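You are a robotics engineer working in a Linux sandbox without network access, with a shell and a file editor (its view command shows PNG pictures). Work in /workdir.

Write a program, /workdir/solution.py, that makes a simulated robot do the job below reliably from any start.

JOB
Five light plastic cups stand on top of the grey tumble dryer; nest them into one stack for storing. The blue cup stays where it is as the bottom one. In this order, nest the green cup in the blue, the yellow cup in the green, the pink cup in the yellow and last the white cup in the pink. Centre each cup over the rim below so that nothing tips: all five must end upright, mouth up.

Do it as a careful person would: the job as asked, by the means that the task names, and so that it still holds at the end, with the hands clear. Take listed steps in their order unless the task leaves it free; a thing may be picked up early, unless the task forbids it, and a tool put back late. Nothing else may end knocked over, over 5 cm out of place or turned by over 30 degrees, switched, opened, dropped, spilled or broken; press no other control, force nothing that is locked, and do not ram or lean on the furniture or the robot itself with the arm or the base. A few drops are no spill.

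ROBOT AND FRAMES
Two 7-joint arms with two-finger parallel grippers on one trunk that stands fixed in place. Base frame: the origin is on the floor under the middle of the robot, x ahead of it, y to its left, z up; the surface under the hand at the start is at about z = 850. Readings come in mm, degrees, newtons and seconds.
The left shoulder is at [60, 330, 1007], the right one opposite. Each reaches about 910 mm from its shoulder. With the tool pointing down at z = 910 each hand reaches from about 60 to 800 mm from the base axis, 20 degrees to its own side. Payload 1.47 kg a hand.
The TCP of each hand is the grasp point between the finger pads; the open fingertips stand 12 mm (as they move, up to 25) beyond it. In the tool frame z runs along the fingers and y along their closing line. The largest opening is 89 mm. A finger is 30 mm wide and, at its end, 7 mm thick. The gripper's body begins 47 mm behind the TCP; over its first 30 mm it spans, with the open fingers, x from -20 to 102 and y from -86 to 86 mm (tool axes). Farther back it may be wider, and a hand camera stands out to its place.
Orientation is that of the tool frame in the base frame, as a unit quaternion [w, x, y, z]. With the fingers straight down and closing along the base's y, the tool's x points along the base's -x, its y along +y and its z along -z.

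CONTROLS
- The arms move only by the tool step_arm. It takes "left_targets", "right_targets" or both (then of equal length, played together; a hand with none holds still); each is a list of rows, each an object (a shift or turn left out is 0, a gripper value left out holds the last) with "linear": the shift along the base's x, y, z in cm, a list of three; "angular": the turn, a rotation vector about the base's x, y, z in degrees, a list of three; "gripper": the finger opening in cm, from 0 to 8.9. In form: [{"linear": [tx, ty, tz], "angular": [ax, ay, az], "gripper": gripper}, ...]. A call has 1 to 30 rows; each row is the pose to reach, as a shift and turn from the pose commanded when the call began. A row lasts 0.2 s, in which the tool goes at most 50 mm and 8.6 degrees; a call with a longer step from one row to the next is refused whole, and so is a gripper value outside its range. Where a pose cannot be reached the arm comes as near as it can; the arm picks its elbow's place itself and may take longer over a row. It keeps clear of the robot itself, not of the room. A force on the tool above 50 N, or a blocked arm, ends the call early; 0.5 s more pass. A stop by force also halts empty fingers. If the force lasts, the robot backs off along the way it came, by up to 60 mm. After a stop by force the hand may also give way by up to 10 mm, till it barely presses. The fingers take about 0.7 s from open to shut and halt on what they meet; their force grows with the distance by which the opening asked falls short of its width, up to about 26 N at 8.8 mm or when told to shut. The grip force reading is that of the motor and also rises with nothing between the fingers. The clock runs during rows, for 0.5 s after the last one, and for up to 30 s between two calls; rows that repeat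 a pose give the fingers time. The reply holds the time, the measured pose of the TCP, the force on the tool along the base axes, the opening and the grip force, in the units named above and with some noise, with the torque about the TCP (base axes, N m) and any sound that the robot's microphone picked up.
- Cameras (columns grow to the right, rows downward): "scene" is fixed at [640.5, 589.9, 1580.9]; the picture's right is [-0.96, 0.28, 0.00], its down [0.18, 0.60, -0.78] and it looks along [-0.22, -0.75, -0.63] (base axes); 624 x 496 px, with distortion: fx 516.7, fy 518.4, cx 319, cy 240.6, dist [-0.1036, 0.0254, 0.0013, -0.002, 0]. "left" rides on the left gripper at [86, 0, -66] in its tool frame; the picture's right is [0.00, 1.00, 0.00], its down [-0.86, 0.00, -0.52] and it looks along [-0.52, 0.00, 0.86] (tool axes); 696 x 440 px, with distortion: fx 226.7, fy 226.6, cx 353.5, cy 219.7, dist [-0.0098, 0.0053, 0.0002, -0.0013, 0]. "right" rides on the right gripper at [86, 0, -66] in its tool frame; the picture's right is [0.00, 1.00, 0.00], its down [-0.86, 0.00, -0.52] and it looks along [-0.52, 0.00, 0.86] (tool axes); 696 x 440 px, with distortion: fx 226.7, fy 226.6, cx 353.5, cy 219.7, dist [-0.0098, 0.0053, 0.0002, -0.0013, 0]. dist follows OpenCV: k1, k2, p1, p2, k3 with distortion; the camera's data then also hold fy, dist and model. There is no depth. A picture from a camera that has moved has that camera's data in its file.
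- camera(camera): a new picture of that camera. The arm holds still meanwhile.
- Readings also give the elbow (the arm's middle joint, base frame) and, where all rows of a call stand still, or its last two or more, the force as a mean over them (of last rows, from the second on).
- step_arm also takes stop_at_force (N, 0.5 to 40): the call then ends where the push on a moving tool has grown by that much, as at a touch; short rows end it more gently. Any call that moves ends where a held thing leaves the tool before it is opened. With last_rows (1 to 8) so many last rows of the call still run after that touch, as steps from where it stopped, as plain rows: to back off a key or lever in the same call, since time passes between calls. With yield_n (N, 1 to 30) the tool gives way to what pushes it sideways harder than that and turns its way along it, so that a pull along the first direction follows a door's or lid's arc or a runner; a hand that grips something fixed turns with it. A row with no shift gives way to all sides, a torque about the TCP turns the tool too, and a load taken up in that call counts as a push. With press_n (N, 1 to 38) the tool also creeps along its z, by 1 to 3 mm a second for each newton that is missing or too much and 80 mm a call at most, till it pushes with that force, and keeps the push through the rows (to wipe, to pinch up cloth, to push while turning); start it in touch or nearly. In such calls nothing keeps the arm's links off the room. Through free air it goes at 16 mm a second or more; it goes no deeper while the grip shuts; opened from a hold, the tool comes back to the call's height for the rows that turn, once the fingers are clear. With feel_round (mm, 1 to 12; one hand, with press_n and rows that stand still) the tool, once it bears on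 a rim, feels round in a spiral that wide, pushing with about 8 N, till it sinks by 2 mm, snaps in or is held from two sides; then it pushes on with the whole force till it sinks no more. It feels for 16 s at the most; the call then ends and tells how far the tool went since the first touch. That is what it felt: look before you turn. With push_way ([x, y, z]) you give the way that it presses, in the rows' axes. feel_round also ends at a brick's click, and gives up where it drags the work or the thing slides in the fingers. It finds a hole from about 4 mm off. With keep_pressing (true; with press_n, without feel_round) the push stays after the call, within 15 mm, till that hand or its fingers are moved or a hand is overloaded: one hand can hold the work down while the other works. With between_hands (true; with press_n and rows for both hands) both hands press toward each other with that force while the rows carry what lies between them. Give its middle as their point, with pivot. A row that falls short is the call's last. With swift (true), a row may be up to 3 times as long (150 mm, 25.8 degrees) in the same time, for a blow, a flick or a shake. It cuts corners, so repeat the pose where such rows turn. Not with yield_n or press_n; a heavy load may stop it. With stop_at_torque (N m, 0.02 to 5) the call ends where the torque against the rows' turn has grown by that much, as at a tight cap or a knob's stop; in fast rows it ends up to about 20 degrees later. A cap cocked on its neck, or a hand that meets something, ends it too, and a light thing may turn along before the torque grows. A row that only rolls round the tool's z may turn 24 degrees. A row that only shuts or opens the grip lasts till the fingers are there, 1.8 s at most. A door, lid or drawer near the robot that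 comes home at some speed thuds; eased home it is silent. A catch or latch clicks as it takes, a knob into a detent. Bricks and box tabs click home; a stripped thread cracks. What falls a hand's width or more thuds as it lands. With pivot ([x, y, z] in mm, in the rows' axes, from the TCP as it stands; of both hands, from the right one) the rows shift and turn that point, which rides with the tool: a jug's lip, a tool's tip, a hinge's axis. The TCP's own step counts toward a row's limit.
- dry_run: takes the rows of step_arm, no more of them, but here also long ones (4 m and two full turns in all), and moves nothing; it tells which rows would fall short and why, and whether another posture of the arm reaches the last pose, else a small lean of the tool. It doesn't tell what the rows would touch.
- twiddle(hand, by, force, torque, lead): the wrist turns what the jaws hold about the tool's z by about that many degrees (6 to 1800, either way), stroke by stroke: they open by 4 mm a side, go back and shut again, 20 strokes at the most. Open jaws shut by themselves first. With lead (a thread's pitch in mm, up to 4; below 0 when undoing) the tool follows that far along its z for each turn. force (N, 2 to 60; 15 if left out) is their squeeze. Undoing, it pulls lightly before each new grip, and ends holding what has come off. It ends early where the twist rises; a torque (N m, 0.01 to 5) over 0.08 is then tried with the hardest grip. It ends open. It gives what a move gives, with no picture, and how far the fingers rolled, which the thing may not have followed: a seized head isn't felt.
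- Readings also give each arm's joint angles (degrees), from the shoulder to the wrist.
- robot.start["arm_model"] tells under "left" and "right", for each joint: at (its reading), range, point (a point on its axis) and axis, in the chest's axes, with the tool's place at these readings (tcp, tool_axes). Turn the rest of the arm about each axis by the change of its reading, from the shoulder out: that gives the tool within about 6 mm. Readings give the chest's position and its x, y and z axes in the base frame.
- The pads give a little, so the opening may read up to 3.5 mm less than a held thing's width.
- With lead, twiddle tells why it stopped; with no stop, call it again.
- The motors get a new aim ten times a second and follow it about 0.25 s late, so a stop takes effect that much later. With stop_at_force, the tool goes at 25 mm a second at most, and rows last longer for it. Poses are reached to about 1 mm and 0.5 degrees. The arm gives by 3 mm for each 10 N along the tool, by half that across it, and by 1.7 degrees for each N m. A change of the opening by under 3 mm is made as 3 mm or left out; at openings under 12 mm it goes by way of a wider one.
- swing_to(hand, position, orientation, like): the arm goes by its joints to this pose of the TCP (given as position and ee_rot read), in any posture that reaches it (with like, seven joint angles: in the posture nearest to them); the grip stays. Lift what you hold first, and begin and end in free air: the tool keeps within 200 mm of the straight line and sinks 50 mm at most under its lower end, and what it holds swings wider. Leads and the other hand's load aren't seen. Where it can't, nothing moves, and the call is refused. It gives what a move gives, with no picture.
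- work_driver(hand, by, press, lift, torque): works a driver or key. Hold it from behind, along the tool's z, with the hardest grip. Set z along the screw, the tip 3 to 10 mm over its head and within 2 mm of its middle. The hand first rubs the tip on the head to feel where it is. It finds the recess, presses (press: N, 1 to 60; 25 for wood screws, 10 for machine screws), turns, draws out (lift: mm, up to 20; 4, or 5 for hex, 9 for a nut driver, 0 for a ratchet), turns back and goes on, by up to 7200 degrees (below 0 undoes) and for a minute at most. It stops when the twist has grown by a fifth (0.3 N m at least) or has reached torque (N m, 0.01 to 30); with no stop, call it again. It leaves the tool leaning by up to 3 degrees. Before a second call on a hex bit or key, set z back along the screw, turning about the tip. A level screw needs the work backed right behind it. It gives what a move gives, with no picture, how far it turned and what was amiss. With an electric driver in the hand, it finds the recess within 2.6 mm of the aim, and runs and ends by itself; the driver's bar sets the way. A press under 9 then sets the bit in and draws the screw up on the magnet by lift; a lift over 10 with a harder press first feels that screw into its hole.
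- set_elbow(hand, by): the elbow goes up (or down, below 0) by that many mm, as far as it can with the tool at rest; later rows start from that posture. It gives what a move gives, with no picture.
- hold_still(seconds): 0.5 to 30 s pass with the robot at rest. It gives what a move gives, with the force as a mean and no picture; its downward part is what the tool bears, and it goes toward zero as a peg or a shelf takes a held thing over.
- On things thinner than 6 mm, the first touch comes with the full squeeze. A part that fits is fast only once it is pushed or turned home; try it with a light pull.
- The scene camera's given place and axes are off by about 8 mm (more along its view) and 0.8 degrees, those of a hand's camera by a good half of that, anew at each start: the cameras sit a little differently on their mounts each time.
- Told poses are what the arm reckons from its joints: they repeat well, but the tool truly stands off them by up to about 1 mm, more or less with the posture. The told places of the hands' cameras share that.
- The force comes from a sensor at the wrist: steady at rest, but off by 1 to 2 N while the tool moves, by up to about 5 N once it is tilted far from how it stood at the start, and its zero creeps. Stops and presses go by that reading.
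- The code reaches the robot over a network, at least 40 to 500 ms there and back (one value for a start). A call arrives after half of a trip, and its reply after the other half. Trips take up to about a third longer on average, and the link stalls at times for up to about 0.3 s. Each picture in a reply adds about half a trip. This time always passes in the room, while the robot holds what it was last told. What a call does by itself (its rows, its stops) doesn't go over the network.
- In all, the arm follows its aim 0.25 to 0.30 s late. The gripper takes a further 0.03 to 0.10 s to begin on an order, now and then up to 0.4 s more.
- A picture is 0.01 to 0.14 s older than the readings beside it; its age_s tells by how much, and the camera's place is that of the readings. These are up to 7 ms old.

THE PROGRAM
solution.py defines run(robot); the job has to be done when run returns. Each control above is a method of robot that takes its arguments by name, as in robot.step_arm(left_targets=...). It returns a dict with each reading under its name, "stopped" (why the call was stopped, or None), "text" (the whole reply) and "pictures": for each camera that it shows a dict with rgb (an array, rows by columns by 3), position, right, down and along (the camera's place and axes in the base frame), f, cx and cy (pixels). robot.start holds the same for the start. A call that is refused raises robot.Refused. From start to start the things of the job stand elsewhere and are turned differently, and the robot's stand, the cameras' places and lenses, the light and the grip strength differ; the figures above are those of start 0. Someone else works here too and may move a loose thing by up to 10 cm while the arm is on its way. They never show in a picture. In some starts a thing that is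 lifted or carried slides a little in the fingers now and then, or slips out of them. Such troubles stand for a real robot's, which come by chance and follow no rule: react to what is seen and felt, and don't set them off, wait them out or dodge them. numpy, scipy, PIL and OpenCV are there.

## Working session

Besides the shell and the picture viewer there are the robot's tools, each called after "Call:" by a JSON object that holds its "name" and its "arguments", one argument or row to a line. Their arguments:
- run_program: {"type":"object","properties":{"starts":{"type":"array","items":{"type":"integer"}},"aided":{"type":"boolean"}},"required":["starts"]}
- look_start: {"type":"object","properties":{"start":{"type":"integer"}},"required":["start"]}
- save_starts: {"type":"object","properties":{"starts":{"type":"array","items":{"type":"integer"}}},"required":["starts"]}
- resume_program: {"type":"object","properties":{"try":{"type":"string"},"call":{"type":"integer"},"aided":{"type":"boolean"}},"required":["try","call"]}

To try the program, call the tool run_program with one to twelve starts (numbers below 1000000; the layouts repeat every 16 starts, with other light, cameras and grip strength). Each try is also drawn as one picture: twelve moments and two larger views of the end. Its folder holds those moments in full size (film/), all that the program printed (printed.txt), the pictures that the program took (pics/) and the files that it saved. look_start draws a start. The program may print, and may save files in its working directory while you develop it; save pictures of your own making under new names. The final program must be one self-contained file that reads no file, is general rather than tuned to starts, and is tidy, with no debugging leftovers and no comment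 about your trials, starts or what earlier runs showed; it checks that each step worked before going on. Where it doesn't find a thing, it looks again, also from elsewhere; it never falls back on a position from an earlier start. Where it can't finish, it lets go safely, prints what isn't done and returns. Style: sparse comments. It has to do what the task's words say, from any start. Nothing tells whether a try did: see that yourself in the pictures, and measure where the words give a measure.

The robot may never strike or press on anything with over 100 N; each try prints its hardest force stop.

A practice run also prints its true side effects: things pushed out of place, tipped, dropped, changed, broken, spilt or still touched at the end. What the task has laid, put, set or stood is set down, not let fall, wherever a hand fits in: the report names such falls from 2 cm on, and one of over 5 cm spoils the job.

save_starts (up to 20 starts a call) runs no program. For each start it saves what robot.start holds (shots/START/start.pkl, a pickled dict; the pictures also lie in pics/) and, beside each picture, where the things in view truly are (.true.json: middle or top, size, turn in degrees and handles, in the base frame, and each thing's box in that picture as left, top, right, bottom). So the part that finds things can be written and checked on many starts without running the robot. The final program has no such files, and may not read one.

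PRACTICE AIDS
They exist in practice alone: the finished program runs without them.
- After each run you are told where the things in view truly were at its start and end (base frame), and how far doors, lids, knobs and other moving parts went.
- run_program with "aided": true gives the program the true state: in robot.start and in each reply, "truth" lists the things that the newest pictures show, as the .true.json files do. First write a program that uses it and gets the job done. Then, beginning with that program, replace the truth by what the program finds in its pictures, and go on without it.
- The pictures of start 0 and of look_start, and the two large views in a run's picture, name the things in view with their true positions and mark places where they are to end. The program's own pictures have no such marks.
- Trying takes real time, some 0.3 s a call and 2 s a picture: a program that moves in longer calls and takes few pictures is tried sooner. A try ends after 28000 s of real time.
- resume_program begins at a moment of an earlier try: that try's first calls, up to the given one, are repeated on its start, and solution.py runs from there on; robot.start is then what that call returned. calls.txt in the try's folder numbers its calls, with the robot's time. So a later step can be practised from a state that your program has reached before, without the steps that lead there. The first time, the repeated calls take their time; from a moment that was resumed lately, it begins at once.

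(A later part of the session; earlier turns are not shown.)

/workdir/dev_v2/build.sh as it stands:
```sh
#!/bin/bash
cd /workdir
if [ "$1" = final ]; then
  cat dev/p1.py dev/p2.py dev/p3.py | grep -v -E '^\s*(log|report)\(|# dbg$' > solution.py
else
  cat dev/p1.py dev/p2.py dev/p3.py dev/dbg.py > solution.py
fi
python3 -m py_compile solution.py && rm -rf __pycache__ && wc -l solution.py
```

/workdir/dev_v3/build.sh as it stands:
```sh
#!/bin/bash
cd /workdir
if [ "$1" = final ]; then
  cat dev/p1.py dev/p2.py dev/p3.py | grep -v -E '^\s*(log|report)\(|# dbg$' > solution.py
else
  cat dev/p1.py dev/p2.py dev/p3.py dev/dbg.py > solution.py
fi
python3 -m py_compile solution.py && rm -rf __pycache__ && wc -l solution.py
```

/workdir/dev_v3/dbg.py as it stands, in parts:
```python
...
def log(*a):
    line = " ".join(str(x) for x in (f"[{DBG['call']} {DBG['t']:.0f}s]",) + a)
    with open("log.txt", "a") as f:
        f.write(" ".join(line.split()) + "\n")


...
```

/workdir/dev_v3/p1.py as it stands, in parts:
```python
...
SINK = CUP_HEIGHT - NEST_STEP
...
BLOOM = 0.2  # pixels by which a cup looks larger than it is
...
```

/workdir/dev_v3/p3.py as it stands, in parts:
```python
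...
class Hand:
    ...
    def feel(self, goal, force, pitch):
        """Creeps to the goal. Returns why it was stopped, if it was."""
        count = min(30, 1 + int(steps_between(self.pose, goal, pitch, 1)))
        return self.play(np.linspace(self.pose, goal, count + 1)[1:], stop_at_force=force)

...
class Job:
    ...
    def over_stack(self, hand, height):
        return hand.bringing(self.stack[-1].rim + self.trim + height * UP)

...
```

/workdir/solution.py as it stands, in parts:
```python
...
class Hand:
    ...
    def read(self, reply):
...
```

```bash
cd /workdir && sed -n 880,1340p solution.py
```

```text
    def observe(self, views):
        """Brings all cups up to date. Returns the colours that these pictures do not bear out."""
        held = [hand for hand in self.hands if hand.cup]
        for hand in held:
            self.follow_slip(views, hand.cup)
        colours, cups = ORDER[self.height - 1:], self.all_but()
        before = {cup.colour: cup.copy() for cup in cups
                  if cup.colour in colours and agreement(views, cup, cups) is not None}
        fit(views, [self.cups[colour] for colour in before], self.all_but(*before))
        missing = set()
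        for colour in colours:
            cup = self.cups.get(colour)
            if cup and colour not in before:
                missing.add(colour)
            elif not cup or (agreement(views, cup, self.all_but()) or 0) < 0.45:
                if cup:
                    cup.foot, cup.axis = before[colour].foot, before[colour].axis
                if (cup and cup.state == "held") or not self.find(views, colour):
                    missing.add(colour)
        for cup in self.stack[:-1]:
            cup.foot[:2] = self.stack[-1].foot[:2]
        for hand in held:
            hand.hold(hand.cup)
        return missing

    def lookout(self, hand, place):
        pose = np.r_[place[:2], TOP_Z + 190 + NEST_STEP * self.height, bearing(place - hand.arm.shoulder), 35.0, 0.0]
        return shifted(pose, back=max(130.0, np.linalg.norm(pose[:3] - hand.arm.shoulder) - 560))

    def survey(self):
        """Finds the cups and the room, and from several viewpoints how each camera really sits."""
        views = [self.view(name, picture) for name, picture in self.robot.start["pictures"].items()]
        places = grid((250, -520), (1050, 520), 8).reshape(-1, 3)
        for _ in range(3):
            cups = [cup for colour in HUE for cup in guesses(views, colour, places, margin=10, count=1)]
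            fit(views, cups, windows=(14, 10, 7, 5, 3, 2), calibrate=True)
            cups = [cup for cup in cups if (agreement(views, cup, cups) or 0) > 0.4]
            if len(cups) > 1:
                break
            for hand in self.hands:
                hand.move(shifted(hand.pose, up=40))
            views = self.look()
        else:
            raise Setback("the cups are not in sight")
        self.room, self.cups = Room(views, cups), {cup.colour: cup for cup in cups}
        for colour in ORDER:
            if colour not in self.cups:
                self.find(views, colour)
        self.park()
        views += self.look()
        middle = np.mean([cup.foot for cup in cups], axis=0)
        for hand in self.hands:
            self.travel(hand, self.lookout(hand, middle))
            views += self.look(hand.name)
            self.park()
        fit(views, self.all_but(), windows=(10, 7, 5, 3, 2, 2), calibrate=True)
        self.room, self.surveyed = Room(views, self.all_but()), True

    def count_stack(self):
        """Takes the next cup into the stack if it is seen to sit there, upright and well down."""
        below, cup = self.stack[-1], self.cups[ORDER[self.height]]
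        off = cup.foot - below.at(NEST_STEP)
        if np.linalg.norm(off[:2]) > 7 or abs(off[2]) > 8 or cup.lean > 6:
            return False
        self.cups[cup.colour] = Cup(cup.colour, cup.waist - GRIP_HEIGHT * UP, UP, "nested")
        self.height += 1
        return True

    def take_stock(self):
        """With the hands clear, makes sure of the stack and of the next cup, looking from elsewhere if need be."""
        self.park()
        views = parked = self.look()
        ways = self.room.ways
        places = [self.room.centre + 130 * way for way in np.vstack([np.zeros(3), ways + np.roll(ways, 1, 0)])]
        while self.height < len(ORDER):
            missing = self.observe(views) & set(ORDER[self.height - 1:self.height + 1])
            if not missing:
                if not self.count_stack():
                    return
            elif places:
                place = places.pop(0)
                hand = min(self.hands, key=lambda hand: np.linalg.norm(place - hand.arm.shoulder))
                self.travel(hand, self.lookout(hand, place))
                views = parked + self.look(hand.name)
                self.park()
            elif self.height > 1 and ORDER[self.height - 1] in missing:
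                self.height -= 1
                del self.cups[ORDER[self.height]]
            else:
                raise Failure(f"the {min(missing)} cup is not to be found")

    # ---- planning

    def rehearse(self, hand, count):
        return Rehearsal(hand, self.hands[hand is self.hands[0]], self.room, count)

    def travel(self, hand, goal):
        """Takes an empty hand to a free pose near the goal."""
        def play(numbers):
            rehearsal = self.rehearse(hand, len(numbers))
            rehearsal.swivel(worthwhile(numbers[:, 0]), self.all_but())
            rehearsal.go_round(goal + numbers[:, 1:7], 0.4, numbers[:, 7:], self.all_but())
            rehearsal.risk += np.sum((numbers[:, 1:7] / [50, 50, 50, 20, 12, 1]) ** 2, axis=1)
            return rehearsal

        spread = np.array([0.3, 25, 25, 25, 8, 5, 0, 50, 50, 40, 20, 12])
        numbers, rehearsal = search(play, np.zeros(12), spread, 60, 4)
        if rehearsal.margin[0] < 15:
            numbers, rehearsal = search(play, numbers, 1.5 * spread, 120, 6)
        staying = self.rehearse(hand, 1)
        staying.go(hand.pose, self.all_but())
        if rehearsal.margin[0] < min(0, staying.margin[0] - 2):
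            raise Setback(f"the {hand.name} hand has no free way")
        hand.swivel(worthwhile(numbers[0]))
        hand.move(*[pose[0] for pose in rehearsal.path])

    def park(self):
        for hand in self.hands:
            if not hand.parked:
                self.travel(hand, PARK * [1, hand.arm.outward, 1, hand.arm.outward, 1, 1])
                hand.parked = True

    def crowding(self, colour, places):
        """How much the room falls short that a cup needs there to be set down and taken up again."""
        gaps = [other.distance(places + 40 * UP) for other in self.all_but(colour)] + [self.room.inside(places) - 25]
        return np.maximum(115 - np.array(gaps), 0) * (colour != ORDER[0])

    def free_place(self, colour, hand):
        if colour == ORDER[0]:
            return self.home
        places = self.room.places(15)
        reach = np.linalg.norm((places - hand.arm.shoulder)[:, :2], axis=1)
        return places[np.argmin(np.sum(self.crowding(colour, places) ** 2, axis=0) + (reach - 480) ** 2 / 9
                                + np.sum((places - HANDY) ** 2, axis=1) / 36)]

    def goal(self, aim, cup_axis, numbers):
        """Where the foot is to go, and the lean there, to nest a cup or to stand or lay it on the top."""
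        if aim == "nest":
            return self.stack[-1].at(NEST_STEP), 0.0
        place = TOP_Z * UP + numbers[..., 4:6] @ np.eye(3)[:2]
        return (place, 0.0) if aim == "stand" else (place + wall_radius(0) * UP, LYING * np.sign(cup_axis[..., 0]))

    def deliver(self, rehearsal, colour, cup_foot, cup_axis, aim, numbers):
        """Rehearses a lifted cup's way to a pose with a view of its goal, then down and away.
        The numbers are the final azimuth, the shift of the way's bend and a place on the top."""
        others = self.all_but(colour)
        target, lean = self.goal(aim, cup_axis, numbers)
        seat = carrying(cup_foot, cup_axis, numbers[:, 0], target, lean)
        near = shifted(seat, SINK + 40, 50 + 1.2 * np.abs(seat[:, 4])) if aim == "nest" else shifted(seat, LIFT + 20)
        load = cup_foot[..., None, :] + LOAD_HEIGHTS * cup_axis[..., None, :]
        rehearsal.go_round(near, 0.6, numbers[:, 1:4], others, load)
        for pose in (shifted(seat, LIFT), seat, withdrawal(seat)[1]):
            rehearsal.go(pose, others)
        if aim == "nest":
            return
        middle = target + 44 * (tool_axes(seat) @ cup_axis[..., None])[..., 0]
        crowding = self.crowding(colour, middle * [1, 1, 0] + TOP_Z * UP)
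        rehearsal.risk += np.sum((crowding / 12) ** 2, axis=0)
        rehearsal.margin = np.minimum(rehearsal.margin, 60 - crowding.max(0))
        if aim == "stand":
            home, slack = (self.home, 5) if colour == ORDER[0] else (HANDY, 120)
            rehearsal.risk += np.sum(((target - home) / slack) ** 2, axis=1)
            return
        regrasp = np.column_stack([target + (middle - target) * GRIP_HEIGHT / 44, seat[:, 3:]])
        regrasp[:, 4] = np.where(lean > 0, -26, 56)
        for pose in (shifted(regrasp, 100), regrasp, shifted(regrasp, LIFT)):
            rehearsal.go(pose, others)

    def approach(self, cup, aim, numbers):
        """Hover, poise and grasp poses. The numbers are azimuth, tilt, roll and the height on the cup."""
        grasp = grasping(cup, numbers[..., :3], numbers[..., 3], aim == "lay")
        poise = 32 + max(cup.foot[2], cup.rim[2], TOP_Z + 2 * RIM_RADIUS) - grasp[..., 2]
        return shifted(grasp, poise + 55, 0.5 * grasp[..., 4]), shifted(grasp, poise), grasp

    def plan_grasp(self, hand, cup, aim, azimuth, scatter):
        """Searches the elbow's swing, the bend of the way in and the grasp, then the delivery along with them."""
        others, lying, loose = self.all_but(cup.colour), cup.state == "lying", aim != "nest"
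        tilts = (-45, 80) if lying else (30, 65) if cup.lean > 90 else (0, 72)
        if lying and aim != "lay":
            tilts = (-45, -14 if loose else 7) if heading(azimuth) @ cup.axis > 0 else (38, 65)

        def play(numbers, whole=True):
            numbers[:, 5:8] = np.clip(numbers[:, 5:8], [tilts[0], -35, 10], [tilts[1], 35, CUP_HEIGHT])
            hover, poise, grasp = self.approach(cup, aim, numbers[:, 4:8])
            rehearsal = self.rehearse(hand, len(numbers))
            rehearsal.swivel(worthwhile(numbers[:, 0]), self.all_but())
            rehearsal.go_round(hover, 0.6, numbers[:, 1:4], self.all_but())
            for pose in (poise, grasp, shifted(grasp, LIFT)):
                rehearsal.go(pose, others)
            askew = np.abs(numbers[:, 4] - azimuth) * lying
            rehearsal.risk += 0.02 * np.abs(numbers[:, 5]) + (numbers[:, 6] / 10) ** 2 + (askew / 3) ** 2
            if whole:
                axes = tool_axes(grasp)
                cup_foot = ((cup.foot - grasp[:, None, :3]) @ axes)[:, 0]
                self.deliver(rehearsal, cup.colour, cup_foot, cup.axis @ axes, aim, numbers[:, 8:])
            return rehearsal

        target = self.free_place(cup.colour, hand) if loose else self.stack[-1].foot
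        to_cup, to_target = cup.foot - hand.arm.shoulder, target - hand.arm.shoulder
        far = max(np.linalg.norm(to_cup[:2]), np.linalg.norm(to_target[:2]) + 25 * self.height)
        tilt = np.clip(np.clip((far - 560) / 4.5, 15, 62), *tilts)
        numbers = np.r_[0, 0, 0, 0, azimuth, tilt, 0, GRIP_HEIGHT, bearing(to_target), 0, 0, 0, target[:2]]
        picking = np.r_[0.45, 40, 40, 40, 18 * (not lying), 12 + 8 * lying, 12 * lying, 35 * (aim == "lay"), np.zeros(6)]
        delivering = np.r_[np.zeros(8), 20 + 15 * loose, 60, 60, 70, [35 * loose] * 2]
        numbers += scatter * picking * RANDOM.uniform(-2.5, 2.5, len(numbers))
        numbers, rehearsal = search(lambda trials: play(trials, False), numbers, picking, 80, 6)
        if rehearsal.margin[0] > -10:
            numbers, rehearsal = search(play, numbers, (0.2 if loose else 0.6) * picking + delivering, 90, 6)
            if rehearsal.margin[0] < 15:
                numbers, rehearsal = search(play, numbers, 0.6 * picking + delivering, 150, 8)
        return numbers, rehearsal

    def plan_drag(self, hand, cup, azimuth, scatter):
        """Searches the way in, the lean of the hand and the shift that slide a hemmed-in cup into the open."""
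        others, spine = self.all_but(cup.colour), cup.at(np.array([[10], [44], [80]]))

        def play(numbers):
            numbers[:, 5:7] = np.clip(numbers[:, 5:7], [-40, -20], [60, 20])
            press, shift = pressing(cup, numbers[:, 4:7]), numbers[:, 7:] @ np.eye(6)[:2]
            rehearsal = self.rehearse(hand, len(numbers))
            rehearsal.swivel(worthwhile(numbers[:, 0]), self.all_but())
            rehearsal.go_round(shifted(press, LIFT + 20), 0.6, numbers[:, 1:4], self.all_but())
            rehearsal.narrow = True
            for pose in (press, press + shift, shifted(press + shift, LIFT + 20)):
                rehearsal.go(pose, others)
            way = spine + np.linspace(0, 1, 9)[:, None, None, None] * shift[:, None, :3]
            gaps = np.min([other.distance(way) for other in others], axis=(0, 3))
            crowding = self.crowding(cup.colour, way[-1, :, 1] * [1, 1, 0] + TOP_Z * UP)
            length = np.linalg.norm(shift, axis=1)
            rehearsal.risk += 2 * np.sum(np.maximum(np.minimum(gaps[0], 45) - gaps, 0), axis=0)
            rehearsal.risk += np.sum((crowding / 15) ** 2, axis=0) + ((length - 100) / 30) ** 2 + (numbers[:, 6] / 10) ** 2
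            rehearsal.margin = np.minimum(rehearsal.margin, length - 30)
            return rehearsal

        spread = np.array([0.45, 40, 40, 40, 0, 20, 10, 70, 70])
        numbers = np.r_[0, 0, 0, 0, azimuth, 10, 0, 0, 0] + scatter * spread * RANDOM.uniform(-2, 2, len(spread))
        numbers, rehearsal = search(play, numbers, spread, 120, 8)
        return numbers, rehearsal

    def ways_in(self, cup, aim):
        """The hands that may reach the cup, each with the azimuths worth trying."""
        for hand in self.hands:
            to_cup = cup.foot - hand.arm.shoulder
            turns = (bearing(cup.axis) - bearing(to_cup) + np.array([180, 0])) % 360 - 180
            if np.linalg.norm((cup.at(44) - hand.arm.shoulder)[:2]) < 930:
                for turned in turns[:1 if aim == "nest" else 2] if cup.state == "lying" else (0,):
                    yield hand, bearing(to_cup) + turned

    def plan(self, cup):
        """The best aim, hand and numbers for a cup: to nest it, or else first to bring it into better reach.
        As long as the best plan is tight or roundabout, the search begins anew from other numbers."""
        able = {"nest": cup.lean < 150 and cup.colour != ORDER[0], "stand": cup.lean < 150,
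                "lay": cup.lean > 30, "drag": cup.state == "lying"}
        best, least = None, np.inf
        for scatter in (0, 1, 1, 1, 1)[:2 if cup.state == "lying" else 5]:
            for aim in filter(able.get, DETOUR):
                detour = DETOUR[aim] * (1 if cup.lean > 30 else 5 + 5 * self.attempts)
                for hand, azimuth in self.ways_in(cup, aim) if detour < least else ():
                    numbers, rehearsal = (self.plan_drag(hand, cup, azimuth, scatter) if aim == "drag" else
                                          self.plan_grasp(hand, cup, aim, azimuth, scatter))
                    if rehearsal.margin[0] > max(6 - self.attempts, 0) and rehearsal.cost[0] + detour < least:
                        best, least = (aim, hand, numbers, rehearsal), rehearsal.cost[0] + detour
            if least < 20 and best[3].margin[0] > 15:
                break
        if not best:
            self.attempts += 4
            raise Setback(f"neither hand has a free way with the {cup.colour} cup")
        return best

    # ---- handling

    def confirm(self, planned, *cameras):
        """The cup as it is seen now, if that is where the plan expects it."""
        missing, cup = self.observe(self.look(*cameras)), self.cups[planned.colour]
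        if cup.colour in missing or np.linalg.norm([cup.foot - planned.foot, cup.rim - planned.rim], axis=1).max() > 15:
            raise Setback(f"the {cup.colour} cup has moved")
        return cup, np.degrees(np.cross(planned.axis, cup.axis)[2])

    def drag(self, hand, planned, numbers):
        cup, veer = self.confirm(planned, hand.name, "scene")
        press, shift = pressing(cup, numbers[4:7] + [veer, 0, 0]), numbers[7:] @ np.eye(6)[:2]
        hand.grip(NARROW)
        try:
            hand.feel(shifted(press, -8), 3, 3)
            if steps_between(hand.pose, press, 12, 4) > 1:
                raise Setback(f"the fingers met something on the way down to the {cup.colour} cup")
            hand.play(np.linspace(hand.pose, hand.pose + shift, 26)[1:], press_n=4, push_way=[0, 0, -1])
            cup.foot += (hand.pose - press)[:3] * [1, 1, 0]
        finally:
            hand.move(shifted(hand.pose, LIFT + 20))
            hand.grip(WIDE_OPEN)

    def pick(self, hand, planned, aim, numbers):
        colour = planned.colour
        for cameras in ((hand.name, "scene"), (hand.name,)):
            cup, veer = self.confirm(planned, *cameras)
            _, poise, grasp = self.approach(cup, aim, numbers[4:8] + [veer, 0, 0, 0])
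            rehearsal = self.rehearse(hand, 1)
            for pose in (poise, grasp):
                rehearsal.go(pose, self.all_but(colour))
            if rehearsal.margin[0] < -3:
                raise Setback(f"the way to the {colour} cup is no longer free")
            if hand.feel(poise, 5, 5):
                raise Setback(f"the hand met something above the {colour} cup")
        if hand.feel(grasp, 4, 5):
            raise Setback(f"the fingers met something on the way down to the {colour} cup")
        hand.grip(2 * wall_radius(min(dot(grasp[:3] - cup.foot, cup.axis) + 17, CUP_HEIGHT)) - SQUEEZE)
        if not hand.gripping:
            raise Setback(f"the {colour} cup is not between the fingers")
        closing = hand.axes[:, 1]
        cup.foot += dot(hand.position - cup.foot, closing) * closing
        hand.hold(cup)
        hand.move(shifted(grasp, LIFT))
        self.check_hold(hand, self.look())

    def check_hold(self, hand, views):
        missing = self.observe(views)
        if hand.cup.colour in missing or not hand.gripping:
            raise Setback(f"the {hand.cup.colour} cup is no longer seen or felt in the fingers")
        return missing

    def check_grip(self, hand):
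        height = -dot(hand.cup_foot, hand.cup_axis)
        if not 58 < height < CUP_HEIGHT + 3 or np.linalg.norm(np.cross(hand.cup_foot, hand.cup_axis)) > 15:
            raise Setback(f"the {hand.cup.colour} cup has slid too far in the fingers")

    def carry(self, hand, aim, numbers):
        def play(trials):
            rehearsal = self.rehearse(hand, len(trials))
            self.deliver(rehearsal, hand.cup.colour, hand.cup_foot, hand.cup_axis, aim, trials)
            return rehearsal

        rehearsal = play(numbers[None])
        if rehearsal.margin[0] < 15 or aim != "nest":
            numbers, rehearsal = search(play, numbers, np.r_[20, 60, 60, 70, [60 * (aim != "nest")] * 2], 90, 6)
        if rehearsal.margin[0] < -3:
            raise Setback(f"there is no free way with the {hand.cup.colour} cup")
        hand.move(*[pose[0] for pose in rehearsal.path[:2]])
        return numbers

    def over_stack(self, hand, height):
        return hand.bringing(self.stack[-1].rim + self.trim + height * UP)

    def centre(self, hand):
        """Brings the held cup just over the rim below. Returns whether the pictures show it centred there."""
        hand.move(self.over_stack(hand, 25))
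        for _ in range(4):
            hand.move(self.over_stack(hand, 10))
            self.check_hold(hand, self.look())
            self.check_grip(hand)
            off = np.linalg.norm((hand.cup.foot - self.stack[-1].rim - self.trim)[:2])
            if off > 15 or (off < 1.5 and hand.cup.lean < 1.5):
                break
        return off < 2.5

    def lower(self, hand):
        """Eases the held cup in. Returns False if it bears on the rim; once inside it is never drawn back."""
        hand.move(self.over_stack(hand, 10))
        for force in (3, 4, 6):
            stopped = hand.feel(self.over_stack(hand, -SINK - 3), force, 2.5)
            depth = (self.stack[-1].rim - hand.cup.foot)[2]
            if not hand.gripping:
                raise Setback(f"the {hand.cup.colour} cup has left the fingers")
            if not 12 < depth < SINK - 7:
                break
            self.observe(self.look())
        return depth > 12

    def nest(self, hand, numbers):
        self.trim = np.zeros(3)
        for _ in range(5):
            self.check_grip(hand)
            planned = self.stack[-1].foot.copy()
            numbers = self.carry(hand, "nest", numbers) * [1, 0, 0, 0, 1, 1]
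            if self.stack[-1].colour in self.check_hold(hand, self.look()):
                raise Setback("the stack is out of sight")
            if np.linalg.norm(self.stack[-1].foot - planned) > 15:
                continue
            centred = self.centre(hand)
            if centred and self.lower(hand):
                hand.cup.state = "unsure"
                return self.release(hand)
            hand.move(shifted(hand.pose, 35))
            if centred:
                # A touch on the rim tips the cup in the fingers toward the free side.
                self.check_hold(hand, self.look())
                self.trim = 1.5 * unit(hand.cup.axis * [1, 1, 0])
        raise Setback(f"the {hand.cup.colour} cup would not go in")

    def set_down(self, hand, aim, numbers):
        numbers = self.carry(hand, aim, numbers)
        self.observe(self.look())
        target, lean = self.goal(aim, hand.cup_axis, numbers)
        seat = hand.bringing(target, lean)
        hand.move(shifted(seat, LIFT), shifted(seat, 20))
        hand.feel(shifted(seat, -10), 3, 2.5)
        axis = unit(heading(seat[3]) * np.sign(lean) + TAPER * UP)
        self.cups[hand.cup.colour] = Cup(hand.cup.colour, target, axis, "lying" if lean else "standing")
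        self.release(hand)

    def release(self, hand):
        hand.cup = None
        hand.grip(WIDE_OPEN)
        hand.move(*withdrawal(hand.pose))

    def free_hands(self):
        for hand in self.hands:
            if hand.cup and hand.gripping:
                aim = "stand" if hand.cup_axis[2] < -0.1 else "lay"
                self.set_down(hand, aim, np.r_[hand.pose[3], 0, 0, 0, self.free_place(hand.cup.colour, hand)[:2]])
            elif hand.cup:
                del self.cups[hand.cup.colour]
                self.release(hand)
            elif hand.opening < WIDE_OPEN or min(cup.distance(hand.position) for cup in self.all_but()) < 20:
                self.release(hand)

    def step(self):
        """Takes stock, then nests the next cup, or first rights it or brings it into better reach."""
        self.free_hands()
        self.take_stock()
        if self.height == len(ORDER):
            return
        cup = self.stack[0] if self.stack[0].lean > 30 else self.cups[ORDER[self.height]]
        if self.stack[0].lean < 30:
            self.home = self.stack[0].foot.copy()
        aim, hand, numbers, rehearsal = self.plan(cup)
        hand.swivel(worthwhile(numbers[0]))
        hand.move(*[pose[0] for pose in rehearsal.path[:2]])
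        if aim == "drag":
            return self.drag(hand, cup.copy(), numbers)
        self.pick(hand, cup.copy(), aim, numbers)
        if aim == "nest":
            self.nest(hand, numbers[8:])
        else:
            self.set_down(hand, aim, numbers[8:])

    def work(self):
        self.survey()
        record = self.height
        while self.height < len(ORDER):
            if self.attempts >= 25:
                raise Failure("too many attempts failed")
            try:
                self.step()
            except (Setback, self.robot.Refused) as reason:
                print(f"Trying again: {reason}.")
            self.attempts = 0 if self.height > record else self.attempts + 1
            record = max(record, self.height)


def run(robot):
    job = Job(robot)
    try:
        job.work()
        print("The five cups are nested.")
    except (Failure, Setback, robot.Refused) as reason:
        print(f"Not done, {reason}. Not nested: {', '.join(ORDER[job.height:])}.")
        with suppress(Setback, robot.Refused):
            job.free_hands()
            job.park()
```

```bash
cd /workdir && awk 'length>120 {print FILENAME":"NR": "length}' solution.py; python3 -m pyflakes solution.py 2>&1 | head; grep -n "open(\|pickle\|truth\|dbg\|log(\|report(" solution.py; grep -n "^$" -c solution.py; python3 - <<'E'
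import ast,re
src=open('/workdir/solution.py').read()
t=ast.parse(src)
names=set()
for n in ast.walk(t):
    if isinstance(n,(ast.FunctionDef,ast.ClassDef)): names.add(n.name)
for n in t.body:
    if isinstance(n,ast.Assign):
        for x in ast.walk(n.targets[0]):
            if isinstance(x,ast.Name): names.add(x.id)
for nm in sorted(names):
    c=len(re.findall(r'\b'+nm+r'\b',src))
    if c<2: print('unused',nm)
# unused locals
for f in ast.walk(t):
    if isinstance(f,ast.FunctionDef):
        st={x.id for x in ast.walk(f) if isinstance(x,ast.Name) and isinstance(x.ctx,ast.Store)}
        ld={x.id for x in ast.walk(f) if isinstance(x,ast.Name) and isinstance(x.ctx,ast.Load)}
        args={a.arg for a in f.args.args}
        u=(st|args)-ld-{'_','self'}
        if u: print(f.name,u)
E
cat dev/sum.sh; ls runs | tail -8
```

```text
solution.py:237: 128
solution.py:300: 122
solution.py:1082: 121
solution.py:1110: 123
python3.13: No module named pyflakes
195
unused run
lower {'stopped'}
#!/bin/bash
for d in /workdir/runs/$(printf %03d $1)_start${2:-*}; do echo "== $(basename $d)"; grep -E "SETBACK|slip|find|low share|depth|REFUSED|TEXT|gripped|STOP" $d/log.txt | grep -v "changed by as much" | cut -c1-200 | tr '\n' ';' | sed 's/;/; /g'; echo; done
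030_start11
031_start15
032_start0
032_start1
032_start12
032_start14
032_start6
032_start8
```

```bash
cd /workdir && grep -n "stopped" dev/p3.py | sed -n 1,30p; sed -n 237p solution.py; sed -n 300p solution.py; sed -n 1082p solution.py; sed -n 1110p solution.py; tail -5 dev/p1.py | cat -A | cut -c1-100; head -3 dev/p2.py; cat dev/inj_move.py
```

```text
47:        self.pose = measured if reply["stopped"] or steps_between(pose, measured, 3, 1.5) > 1 else pose.copy()
50:        return reply["stopped"]
68:                stopped = self.play(poses)
69:                if stopped or steps_between(self.pose, poses[-1], 10, 4) > 1:
70:                    raise Setback(f"the {self.name} hand was held up: {stopped or 'it fell short'}")
75:        """Creeps to the goal. Returns why it was stopped, if it was."""
92:                raise Setback(f"the {self.name} elbow was stopped: {reply['stopped']}")
570:            stopped = hand.feel(self.over_stack(hand, -SINK - 3), force, 2.5)
572:            log("depth", round(depth, 1), bool(stopped))
    offset = steps[best] - BLOOM + 0.5 * np.clip(0.5 * (after - before) / np.maximum(2 * top - before - after, 1e-3), -0.5, 0.5)
            trust = weights / (1 + ((misses - rows @ step) / (scale if attempt else 3 * scale)) ** 2) / (1.5 * scale) ** 2
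        picking = np.r_[0.45, 40, 40, 40, 18 * (not lying), 12 + 8 * lying, 12 * lying, 35 * (aim == "lay"), np.zeros(6)]
            rehearsal.risk += np.sum((crowding / 15) ** 2, axis=0) + ((length - 100) / 30) ** 2 + (numbers[:, 6] / 10) ** 2
        to_wall, past_end = -self.past(points, self.wall), self.past(points, self.counter + 2)$
        wall = corner(to_wall, past_end - 100)$
        hung = corner(to_wall - 90, past_end + 40, 1400 - points[..., 2])$
        things = corner(65 - self.past(points, self.counter), self.past(points, self.wall + 2) + 40)
        return np.min([wall, hung, things], axis=0)$

# ---------------------------------------------------------------- arms



INJ = {"done": set(), "rng": None}


def shove(job, cups, when):
    rng = INJ["rng"]
    names = [c.colour for c in cups]
    for _ in range(200):
        d = heading(rng.uniform(0, 360)) * rng.choice([12, 25, 50, 75, 100])
        p = cups[0].foot * [1, 1, 0] + TOP_Z * UP + d
        if job.room.inside(p) > 45 and all(np.linalg.norm((o.foot - p)[:2]) > 90 for o in job.all_but(*names) if o.state != "held"):
            for c in cups:
                c.foot = c.foot + d
            log("INJECT", when, names, d)
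            return


def once(job, when):
    if INJ["rng"] is None:
        INJ["rng"] = np.random.default_rng(int(abs(job.robot.start["left_position"][0]) * 1000))
        INJ["order"] = INJ["rng"].permutation(["cup", "cup", "stack_before", "stack_lift", "stack_near"])
    key = job.height
    if INJ["order"][key] == when and key not in INJ["done"]:
        INJ["done"].add(key)
        return True


_pick, _nest, _centre = Job.pick, Job.nest, Job.centre


def pick(self, colour, aims):
    if once(self, "cup"):
        shove(self, [self.cups[colour]], "cup")
    if once(self, "stack_before"):
        shove(self, self.stack, "stack_before")
    return _pick(self, colour, aims)


def nest(self, hand, numbers):
    if once(self, "stack_lift"):
        shove(self, self.stack, "stack_lift")
    return _nest(self, hand, numbers)


def centre(self, hand):
    if once(self, "stack_near"):
        shove(self, self.stack, "stack_near")
    return _centre(self, hand)


Job.pick, Job.nest, Job.centre = pick, nest, centre
```

```bash
cd /workdir && python3 - <<'E'
def sub(f,a,b):
    s=open(f).read(); assert s.count(a)==1,(f,a,s.count(a)); open(f,'w').write(s.replace(a,b))
sub('dev/p1.py','''    offset = steps[best] - BLOOM + 0.5 * np.clip(0.5 * (after - before) / np.maximum(2 * top - before - after, 1e-3), -0.5, 0.5)
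''','''    vertex = 0.5 * (after - before) / np.maximum(2 * top - before - after, 1e-3)
    offset = steps[best] - BLOOM + 0.5 * np.clip(vertex, -0.5, 0.5)
''')
sub('dev/p1.py','''            trust = weights / (1 + ((misses - rows @ step) / (scale if attempt else 3 * scale)) ** 2) / (1.5 * scale) ** 2
''','''            strays = (misses - rows @ step) / (scale if attempt else 3 * scale)
            trust = weights / (1 + strays ** 2) / (1.5 * scale) ** 2
''')
sub('dev/p3.py','''35 * (aim == "lay"), np.zeros(6)]''','''35 * (aim == "lay"), [0] * 6]''')
sub('dev/p3.py','''            rehearsal.risk += np.sum((crowding / 15) ** 2, axis=0) + ((length - 100) / 30) ** 2 + (numbers[:, 6] / 10) ** 2
''','''            rehearsal.risk += np.sum((crowding / 15) ** 2, axis=0) + ((length - 100) / 30) ** 2
            rehearsal.risk += (numbers[:, 6] / 10) ** 2
''')
sub('dev/p3.py','''            stopped = hand.feel(self.over_stack(hand, -SINK - 3), force, 2.5)
''','''            hand.feel(self.over_stack(hand, -SINK - 3), force, 2.5)
''')
sub('dev/p3.py','''log("depth", round(depth, 1), bool(stopped))''','''log("depth", round(depth, 1))''')
s=open('dev/p1.py').read(); open('dev/p1.py','w').write(s.rstrip('\n')+'\n\n')
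E
head -4 dev/p3.py | cat -A | cut -c1-60; dev/build.sh final; awk 'length>120 {print FILENAME":"NR": "length}' solution.py; grep -n -B3 -A2 "^# -----" solution.py | cut -c1-80; cp solution.py dev/final_a.py
```

```text
$
$
# ----------------------------------------------------------
$
1343 solution.py
54-    return RIM_RADIUS - TAPER * (CUP_HEIGHT - height)
55-
56-
57:# ---------------------------------------------------------------- seeing
58-
59-class Cup:
--
475-        return np.min([wall, hung, things], axis=0)
476-
477-
478:# ---------------------------------------------------------------- arms
479-
480-def mirrored(balls):
--
688-    return best, play(best[None])
689-
690-
691:# ---------------------------------------------------------------- moving
692-
693-PARK = np.array([400.0, 270.0, 1290.0, -25.0, 58.0, 0.0])
--
823-    return np.where(np.abs(swivel) < 0.15, 0.0, swivel)
824-
825-
826:# ---------------------------------------------------------------- the job
827-
828-class Job:
```

Call:
{"name": "run_program", "arguments": {
  "starts": [64,65,66,67,68,69,70,71]
}}

```text
start 64: the program ran to its end; ended at 478 s after 269 calls; force stops 0; side effects: none; picture: runs/033_start64/film.png
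truly, at the start (base frame, mm): rinsing cup middle [742.0, 68.0, 894.0], turned 50.0 degrees; rinsing cup middle [571.0, 2.0, 894.0], turned -31.0 degrees; rinsing cup middle [421.0, 79.0, 894.0], turned -68.0 degrees; rinsing cup middle [759.0, -212.0, 894.0], turned -115.0 degrees; rinsing cup middle [404.0, -55.0, 894.0], turned -9.0 degrees
truly, at the end (base frame, mm): rinsing cup middle [571.0, 1.0, 946.0], turned -34.0 degrees; rinsing cup middle [571.0, 1.0, 894.0], turned -30.0 degrees; rinsing cup middle [571.0, 2.0, 997.0], turned -58.0 degrees; rinsing cup middle [571.0, 2.0, 1049.0], turned -53.0 degrees; rinsing cup middle [572.0, 2.0, 1101.0], turned -33.0 degrees
truly, parts that move: tumble dryer program dial turns from 0 (shut) to 315 (open) degrees: -0 at the start, -0 to -0 on the way, -0 at the end; tumble dryer water tank slides from 0 (shut) to 200 (open) mm: 0 at the start, 0 to 0 on the way, 0 at the end; spray bottle trigger turns from 0 (shut) to 20 (open) degrees: -0 at the start, -0 to -0 on the way, -0 at the end; refill pump slides from 0 (shut) to 30 (open) mm: -0 at the start, -0 to -0 on the way, -0 at the end
Trying again: the right hand was held up: stopped in row 6 (right hand): the held thing left the tool; the commanded pose is now the measured one.
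Trying again: the right hand was held up: stopped in row 6 (right hand): the held thing left the tool; the commanded pose is now the measured one.
Trying again: the right hand was held up: stopped in row 5 (right hand): the held thing left the tool; the commanded pose is now the measured one.
Trying again: the right hand was held up: stopped in row 6 (right hand): the held thing left the tool; the commanded pose is now the measured one.
The five cups are nested.

start 65: the program ran to its end; ended at 613 s after 283 calls; force stops 0; side effects: none; picture: runs/033_start65/film.png
truly, at the start (base frame, mm): rinsing cup middle [658.0, 221.0, 894.0], turned 6.0 degrees; rinsing cup middle [684.0, 3.0, 894.0], turned 92.0 degrees; rinsing cup middle [630.0, -286.0, 894.0], turned -51.0 degrees; rinsing cup middle [785.0, 189.0, 894.0], turned 13.0 degrees; rinsing cup middle [738.0, -277.0, 894.0], turned -180.0 degrees; tumble dryer program dial middle [506.0, -35.0, 776.0], turned to -0.0 degrees (shut 0.0, open 315.0); spray bottle trigger middle [650.0, 436.0, 1075.0], turned to -0.0 degrees (shut 0.0, open 20.0); tumble dryer power button middle [514.0, -190.0, 760.0], slid to -0.0 (shut 0.0, open 2.0)
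truly, at the end (base frame, mm): rinsing cup middle [684.0, 3.0, 946.0], turned -40.0 degrees; rinsing cup middle [685.0, 3.0, 894.0], turned 91.0 degrees; rinsing cup middle [684.0, 3.0, 997.0], turned -22.0 degrees; rinsing cup middle [683.0, 3.0, 1049.0], turned -98.0 degrees; rinsing cup middle [682.0, 2.0, 1102.0], turned -155.0 degrees; spray bottle trigger middle [650.0, 436.0, 1075.0], turned to -0.0 degrees (shut 0.0, open 20.0); spray bottle middle [650.0, 400.0, 985.0], turned -90.0 degrees
truly, parts that move: tumble dryer program dial turns from 0 (shut) to 315 (open) degrees: -0 at the start, -0 to -0 on the way, -0 at the end; spray bottle trigger turns from 0 (shut) to 20 (open) degrees: -0 at the start, -0 to -0 on the way, -0 at the end; tumble dryer power button slides from 0 (shut) to 2 (open) mm: -0 at the start, -0 to -0 on the way, -0 at the end; tumble dryer water tank slides from 0 (shut) to 200 (open) mm: 0 at the start, 0 to 0 on the way, 0 at the end; refill pump slides from 0 (shut) to 30 (open) mm: -0 at the start, -0 to -0 on the way, -0 at the end
Trying again: the left hand was held up: stopped in row 6 (left hand): the held thing left the tool; the commanded pose is now the measured one.
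Trying again: the left hand was held up: stopped in row 7 (left hand): the held thing left the tool; the commanded pose is now the measured one.
Trying again: the left hand was held up: stopped in row 4 (left hand): the held thing left the tool; the commanded pose is now the measured one.
The five cups are nested.

start 66: the program ran to its end; ended at 270 s after 152 calls; force stops 0; side effects: none; picture: runs/033_start66/film.png
truly, at the start (base frame, mm): rinsing cup middle [681.0, 286.0, 894.0], turned 83.0 degrees; rinsing cup middle [538.0, 45.0, 894.0], turned -160.0 degrees; rinsing cup middle [354.0, -24.0, 894.0], turned -19.0 degrees; rinsing cup middle [678.0, -43.0, 894.0], turned -156.0 degrees; rinsing cup middle [617.0, -168.0, 894.0], turned 23.0 degrees; tumble dryer start button middle [296.0, -6.0, 760.0], slid to -0.0 (shut 0.0, open 2.0); tumble dryer power button middle [370.0, 68.0, 760.0], slid to -0.0 (shut 0.0, open 2.0)
truly, at the end (base frame, mm): rinsing cup middle [538.0, 44.0, 945.0], turned -2.0 degrees; rinsing cup middle [538.0, 44.0, 894.0], turned -160.0 degrees; rinsing cup middle [538.0, 45.0, 997.0], turned -34.0 degrees; rinsing cup middle [538.0, 45.0, 1049.0], turned -99.0 degrees; rinsing cup middle [538.0, 45.0, 1102.0], turned 47.0 degrees
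truly, parts that move: tumble dryer start button slides from 0 (shut) to 2 (open) mm: -0 at the start, -0 to -0 on the way, -0 at the end; tumble dryer power button slides from 0 (shut) to 2 (open) mm: -0 at the start, -0 to -0 on the way, -0 at the end; tumble dryer program dial turns from 0 (shut) to 315 (open) degrees: -0 at the start, -0 to -0 on the way, -0 at the end; tumble dryer water tank slides from 0 (shut) to 200 (open) mm: 0 at the start, 0 to 0 on the way, 0 at the end; spray bottle trigger turns from 0 (shut) to 20 (open) degrees: -0 at the start, -0 to -0 on the way, -0 at the end
The five cups are nested.

start 67: the program ran to its end; ended at 230 s after 156 calls; force stops 0; side effects: none; picture: runs/033_start67/film.png
truly, at the start (base frame, mm): rinsing cup middle [699.0, 295.0, 894.0], turned -107.0 degrees; rinsing cup middle [631.0, 17.0, 894.0], turned -50.0 degrees; rinsing cup middle [492.0, 24.0, 894.0], turned 136.0 degrees; rinsing cup middle [828.0, 15.0, 894.0], turned -136.0 degrees; rinsing cup middle [531.0, -107.0, 894.0], turned -41.0 degrees
truly, at the end (base frame, mm): rinsing cup middle [632.0, 18.0, 945.0], turned -149.0 degrees; rinsing cup middle [632.0, 17.0, 894.0], turned -50.0 degrees; rinsing cup middle [632.0, 18.0, 997.0], turned 106.0 degrees; rinsing cup middle [632.0, 18.0, 1049.0], turned 178.0 degrees; rinsing cup middle [633.0, 19.0, 1103.0], turned -40.0 degrees
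truly, parts that move: tumble dryer program dial turns from 0 (shut) to 315 (open) degrees: -0 at the start, -0 to -0 on the way, -0 at the end; tumble dryer water tank slides from 0 (shut) to 200 (open) mm: 0 at the start, 0 to 0 on the way, 0 at the end; spray bottle trigger turns from 0 (shut) to 20 (open) degrees: -0 at the start, -0 to -0 on the way, -0 at the end; laundry breaker slides from 0 (shut) to 20 (open) mm: 20 at the start, 20 to 20 on the way, 20 at the end; main breaker slides from 0 (shut) to 20 (open) mm: 20 at the start, 20 to 20 on the way, 20 at the end; refill pump slides from 0 (shut) to 30 (open) mm: -0 at the start, -0 to -0 on the way, -0 at the end
The five cups are nested.

start 68: the program ran to its end; ended at 278 s after 161 calls; force stops 0; side effects: none; picture: runs/033_start68/film.png
truly, at the start (base frame, mm): rinsing cup middle [642.0, 111.0, 894.0], turned 71.0 degrees; rinsing cup middle [556.0, -12.0, 894.0], turned 171.0 degrees; rinsing cup middle [496.0, 121.0, 894.0], turned 163.0 degrees; rinsing cup middle [804.0, -180.0, 894.0], turned -57.0 degrees; rinsing cup middle [506.0, -160.0, 894.0], turned 47.0 degrees
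truly, at the end (base frame, mm): rinsing cup middle [557.0, -12.0, 946.0], turned 25.0 degrees; rinsing cup middle [557.0, -12.0, 894.0], turned 171.0 degrees; rinsing cup middle [556.0, -12.0, 997.0], turned 151.0 degrees; rinsing cup middle [556.0, -12.0, 1049.0], turned 5.0 degrees; rinsing cup middle [556.0, -11.0, 1101.0], turned 110.0 degrees
truly, parts that move: tumble dryer power button slides from 0 (shut) to 2 (open) mm: -0 at the start, -0 to -0 on the way, -0 at the end; tumble dryer start button slides from 0 (shut) to 2 (open) mm: -0 at the start, -0 to -0 on the way, -0 at the end; tumble dryer program dial turns from 0 (shut) to 315 (open) degrees: -0 at the start, -0 to -0 on the way, -0 at the end; tumble dryer water tank slides from 0 (shut) to 200 (open) mm: 0 at the start, 0 to 0 on the way, 0 at the end; spray bottle trigger turns from 0 (shut) to 20 (open) degrees: -0 at the start, -0 to -0 on the way, -0 at the end; refill pump slides from 0 (shut) to 30 (open) mm: -0 at the start, -0 to -0 on the way, -0 at the end
The five cups are nested.

start 69: the program ran to its end; ended at 278 s after 159 calls; force stops 0; side effects: none; picture: runs/033_start69/film.png
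truly, at the start (base frame, mm): rinsing cup middle [798.0, 74.0, 894.0], turned -133.0 degrees; rinsing cup middle [550.0, -71.0, 894.0], turned -12.0 degrees; rinsing cup middle [410.0, 31.0, 894.0], turned -82.0 degrees; rinsing cup middle [832.0, -342.0, 894.0], turned 37.0 degrees; rinsing cup middle [472.0, -267.0, 894.0], turned -153.0 degrees
truly, at the end (base frame, mm): rinsing cup middle [549.0, -71.0, 945.0], turned 169.0 degrees; rinsing cup middle [549.0, -71.0, 894.0], turned -12.0 degrees; rinsing cup middle [550.0, -70.0, 997.0], turned -91.0 degrees; rinsing cup middle [550.0, -70.0, 1049.0], turned 125.0 degrees; rinsing cup middle [550.0, -70.0, 1103.0], turned -121.0 degrees
truly, parts that move: tumble dryer program dial turns from 0 (shut) to 315 (open) degrees: -0 at the start, -0 to -0 on the way, -0 at the end; tumble dryer water tank slides from 0 (shut) to 200 (open) mm: 0 at the start, 0 to 0 on the way, 0 at the end; spray bottle trigger turns from 0 (shut) to 20 (open) degrees: -0 at the start, -0 to -0 on the way, -0 at the end; refill pump slides from 0 (shut) to 30 (open) mm: -0 at the start, -0 to -0 on the way, -0 at the end
The five cups are nested.

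start 70: the program ran to its end; ended at 277 s after 158 calls; force stops 0; side effects: none; picture: runs/033_start70/film.png
truly, at the start (base frame, mm): rinsing cup middle [556.0, 144.0, 894.0], turned 45.0 degrees; rinsing cup middle [736.0, 100.0, 894.0], turned 85.0 degrees; rinsing cup middle [576.0, -226.0, 894.0], turned 172.0 degrees; rinsing cup middle [843.0, 210.0, 894.0], turned -124.0 degrees; rinsing cup middle [834.0, -118.0, 894.0], turned 14.0 degrees; spray bottle trigger middle [650.0, 436.0, 1075.0], turned to -0.0 degrees (shut 0.0, open 20.0); tumble dryer power button middle [514.0, -190.0, 760.0], slid to -0.0 (shut 0.0, open 2.0); tumble dryer program dial middle [506.0, -35.0, 776.0], turned to -0.0 degrees (shut 0.0, open 315.0)
truly, at the end (base frame, mm): rinsing cup middle [737.0, 99.0, 945.0], turned 65.0 degrees; rinsing cup middle [737.0, 99.0, 894.0], turned 85.0 degrees; rinsing cup middle [737.0, 99.0, 998.0], turned -127.0 degrees; rinsing cup middle [736.0, 100.0, 1049.0], turned -130.0 degrees; rinsing cup middle [736.0, 100.0, 1103.0], turned 36.0 degrees; spray bottle trigger middle [650.0, 436.0, 1075.0], turned to -0.0 degrees (shut 0.0, open 20.0); spray bottle middle [650.0, 400.0, 985.0], turned -90.0 degrees
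truly, parts that move: spray bottle trigger turns from 0 (shut) to 20 (open) degrees: -0 at the start, -0 to -0 on the way, -0 at the end; tumble dryer power button slides from 0 (shut) to 2 (open) mm: -0 at the start, -0 to -0 on the way, -0 at the end; tumble dryer program dial turns from 0 (shut) to 315 (open) degrees: -0 at the start, -0 to -0 on the way, -0 at the end; tumble dryer water tank slides from 0 (shut) to 200 (open) mm: 0 at the start, 0 to 0 on the way, 0 at the end; refill pump slides from 0 (shut) to 30 (open) mm: -0 at the start, -0 to -0 on the way, -0 at the end
The five cups are nested.

start 71: the program ran to its end; ended at 236 s after 156 calls; force stops 0; side effects: none; picture: runs/033_start71/film.png
truly, at the start (base frame, mm): rinsing cup middle [530.0, 168.0, 894.0], turned -104.0 degrees; rinsing cup middle [596.0, 33.0, 894.0], turned 58.0 degrees; rinsing cup middle [443.0, 66.0, 894.0], turned 85.0 degrees; rinsing cup middle [785.0, 192.0, 894.0], turned -74.0 degrees; rinsing cup middle [651.0, -292.0, 894.0], turned 123.0 degrees; tumble dryer program dial middle [474.0, 183.0, 776.0], turned to -0.0 degrees (shut 0.0, open 315.0); tumble dryer power button middle [370.0, 68.0, 760.0], slid to -0.0 (shut 0.0, open 2.0)
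truly, at the end (base frame, mm): rinsing cup middle [597.0, 33.0, 945.0], turned -123.0 degrees; rinsing cup middle [597.0, 33.0, 894.0], turned 58.0 degrees; rinsing cup middle [597.0, 34.0, 998.0], turned 46.0 degrees; rinsing cup middle [597.0, 35.0, 1050.0], turned -127.0 degrees; rinsing cup middle [597.0, 35.0, 1101.0], turned 158.0 degrees
truly, parts that move: tumble dryer program dial turns from 0 (shut) to 315 (open) degrees: -0 at the start, -0 to -0 on the way, -0 at the end; tumble dryer power button slides from 0 (shut) to 2 (open) mm: -0 at the start, -0 to -0 on the way, -0 at the end; tumble dryer water tank slides from 0 (shut) to 200 (open) mm: 0 at the start, 0 to 0 on the way, 0 at the end; spray bottle trigger turns from 0 (shut) to 20 (open) degrees: -0 at the start, -0 to -0 on the way, -0 at the end; refill pump slides from 0 (shut) to 30 (open) mm: -0 at the start, -0 to -0 on the way, -0 at the end
The five cups are nested.
```

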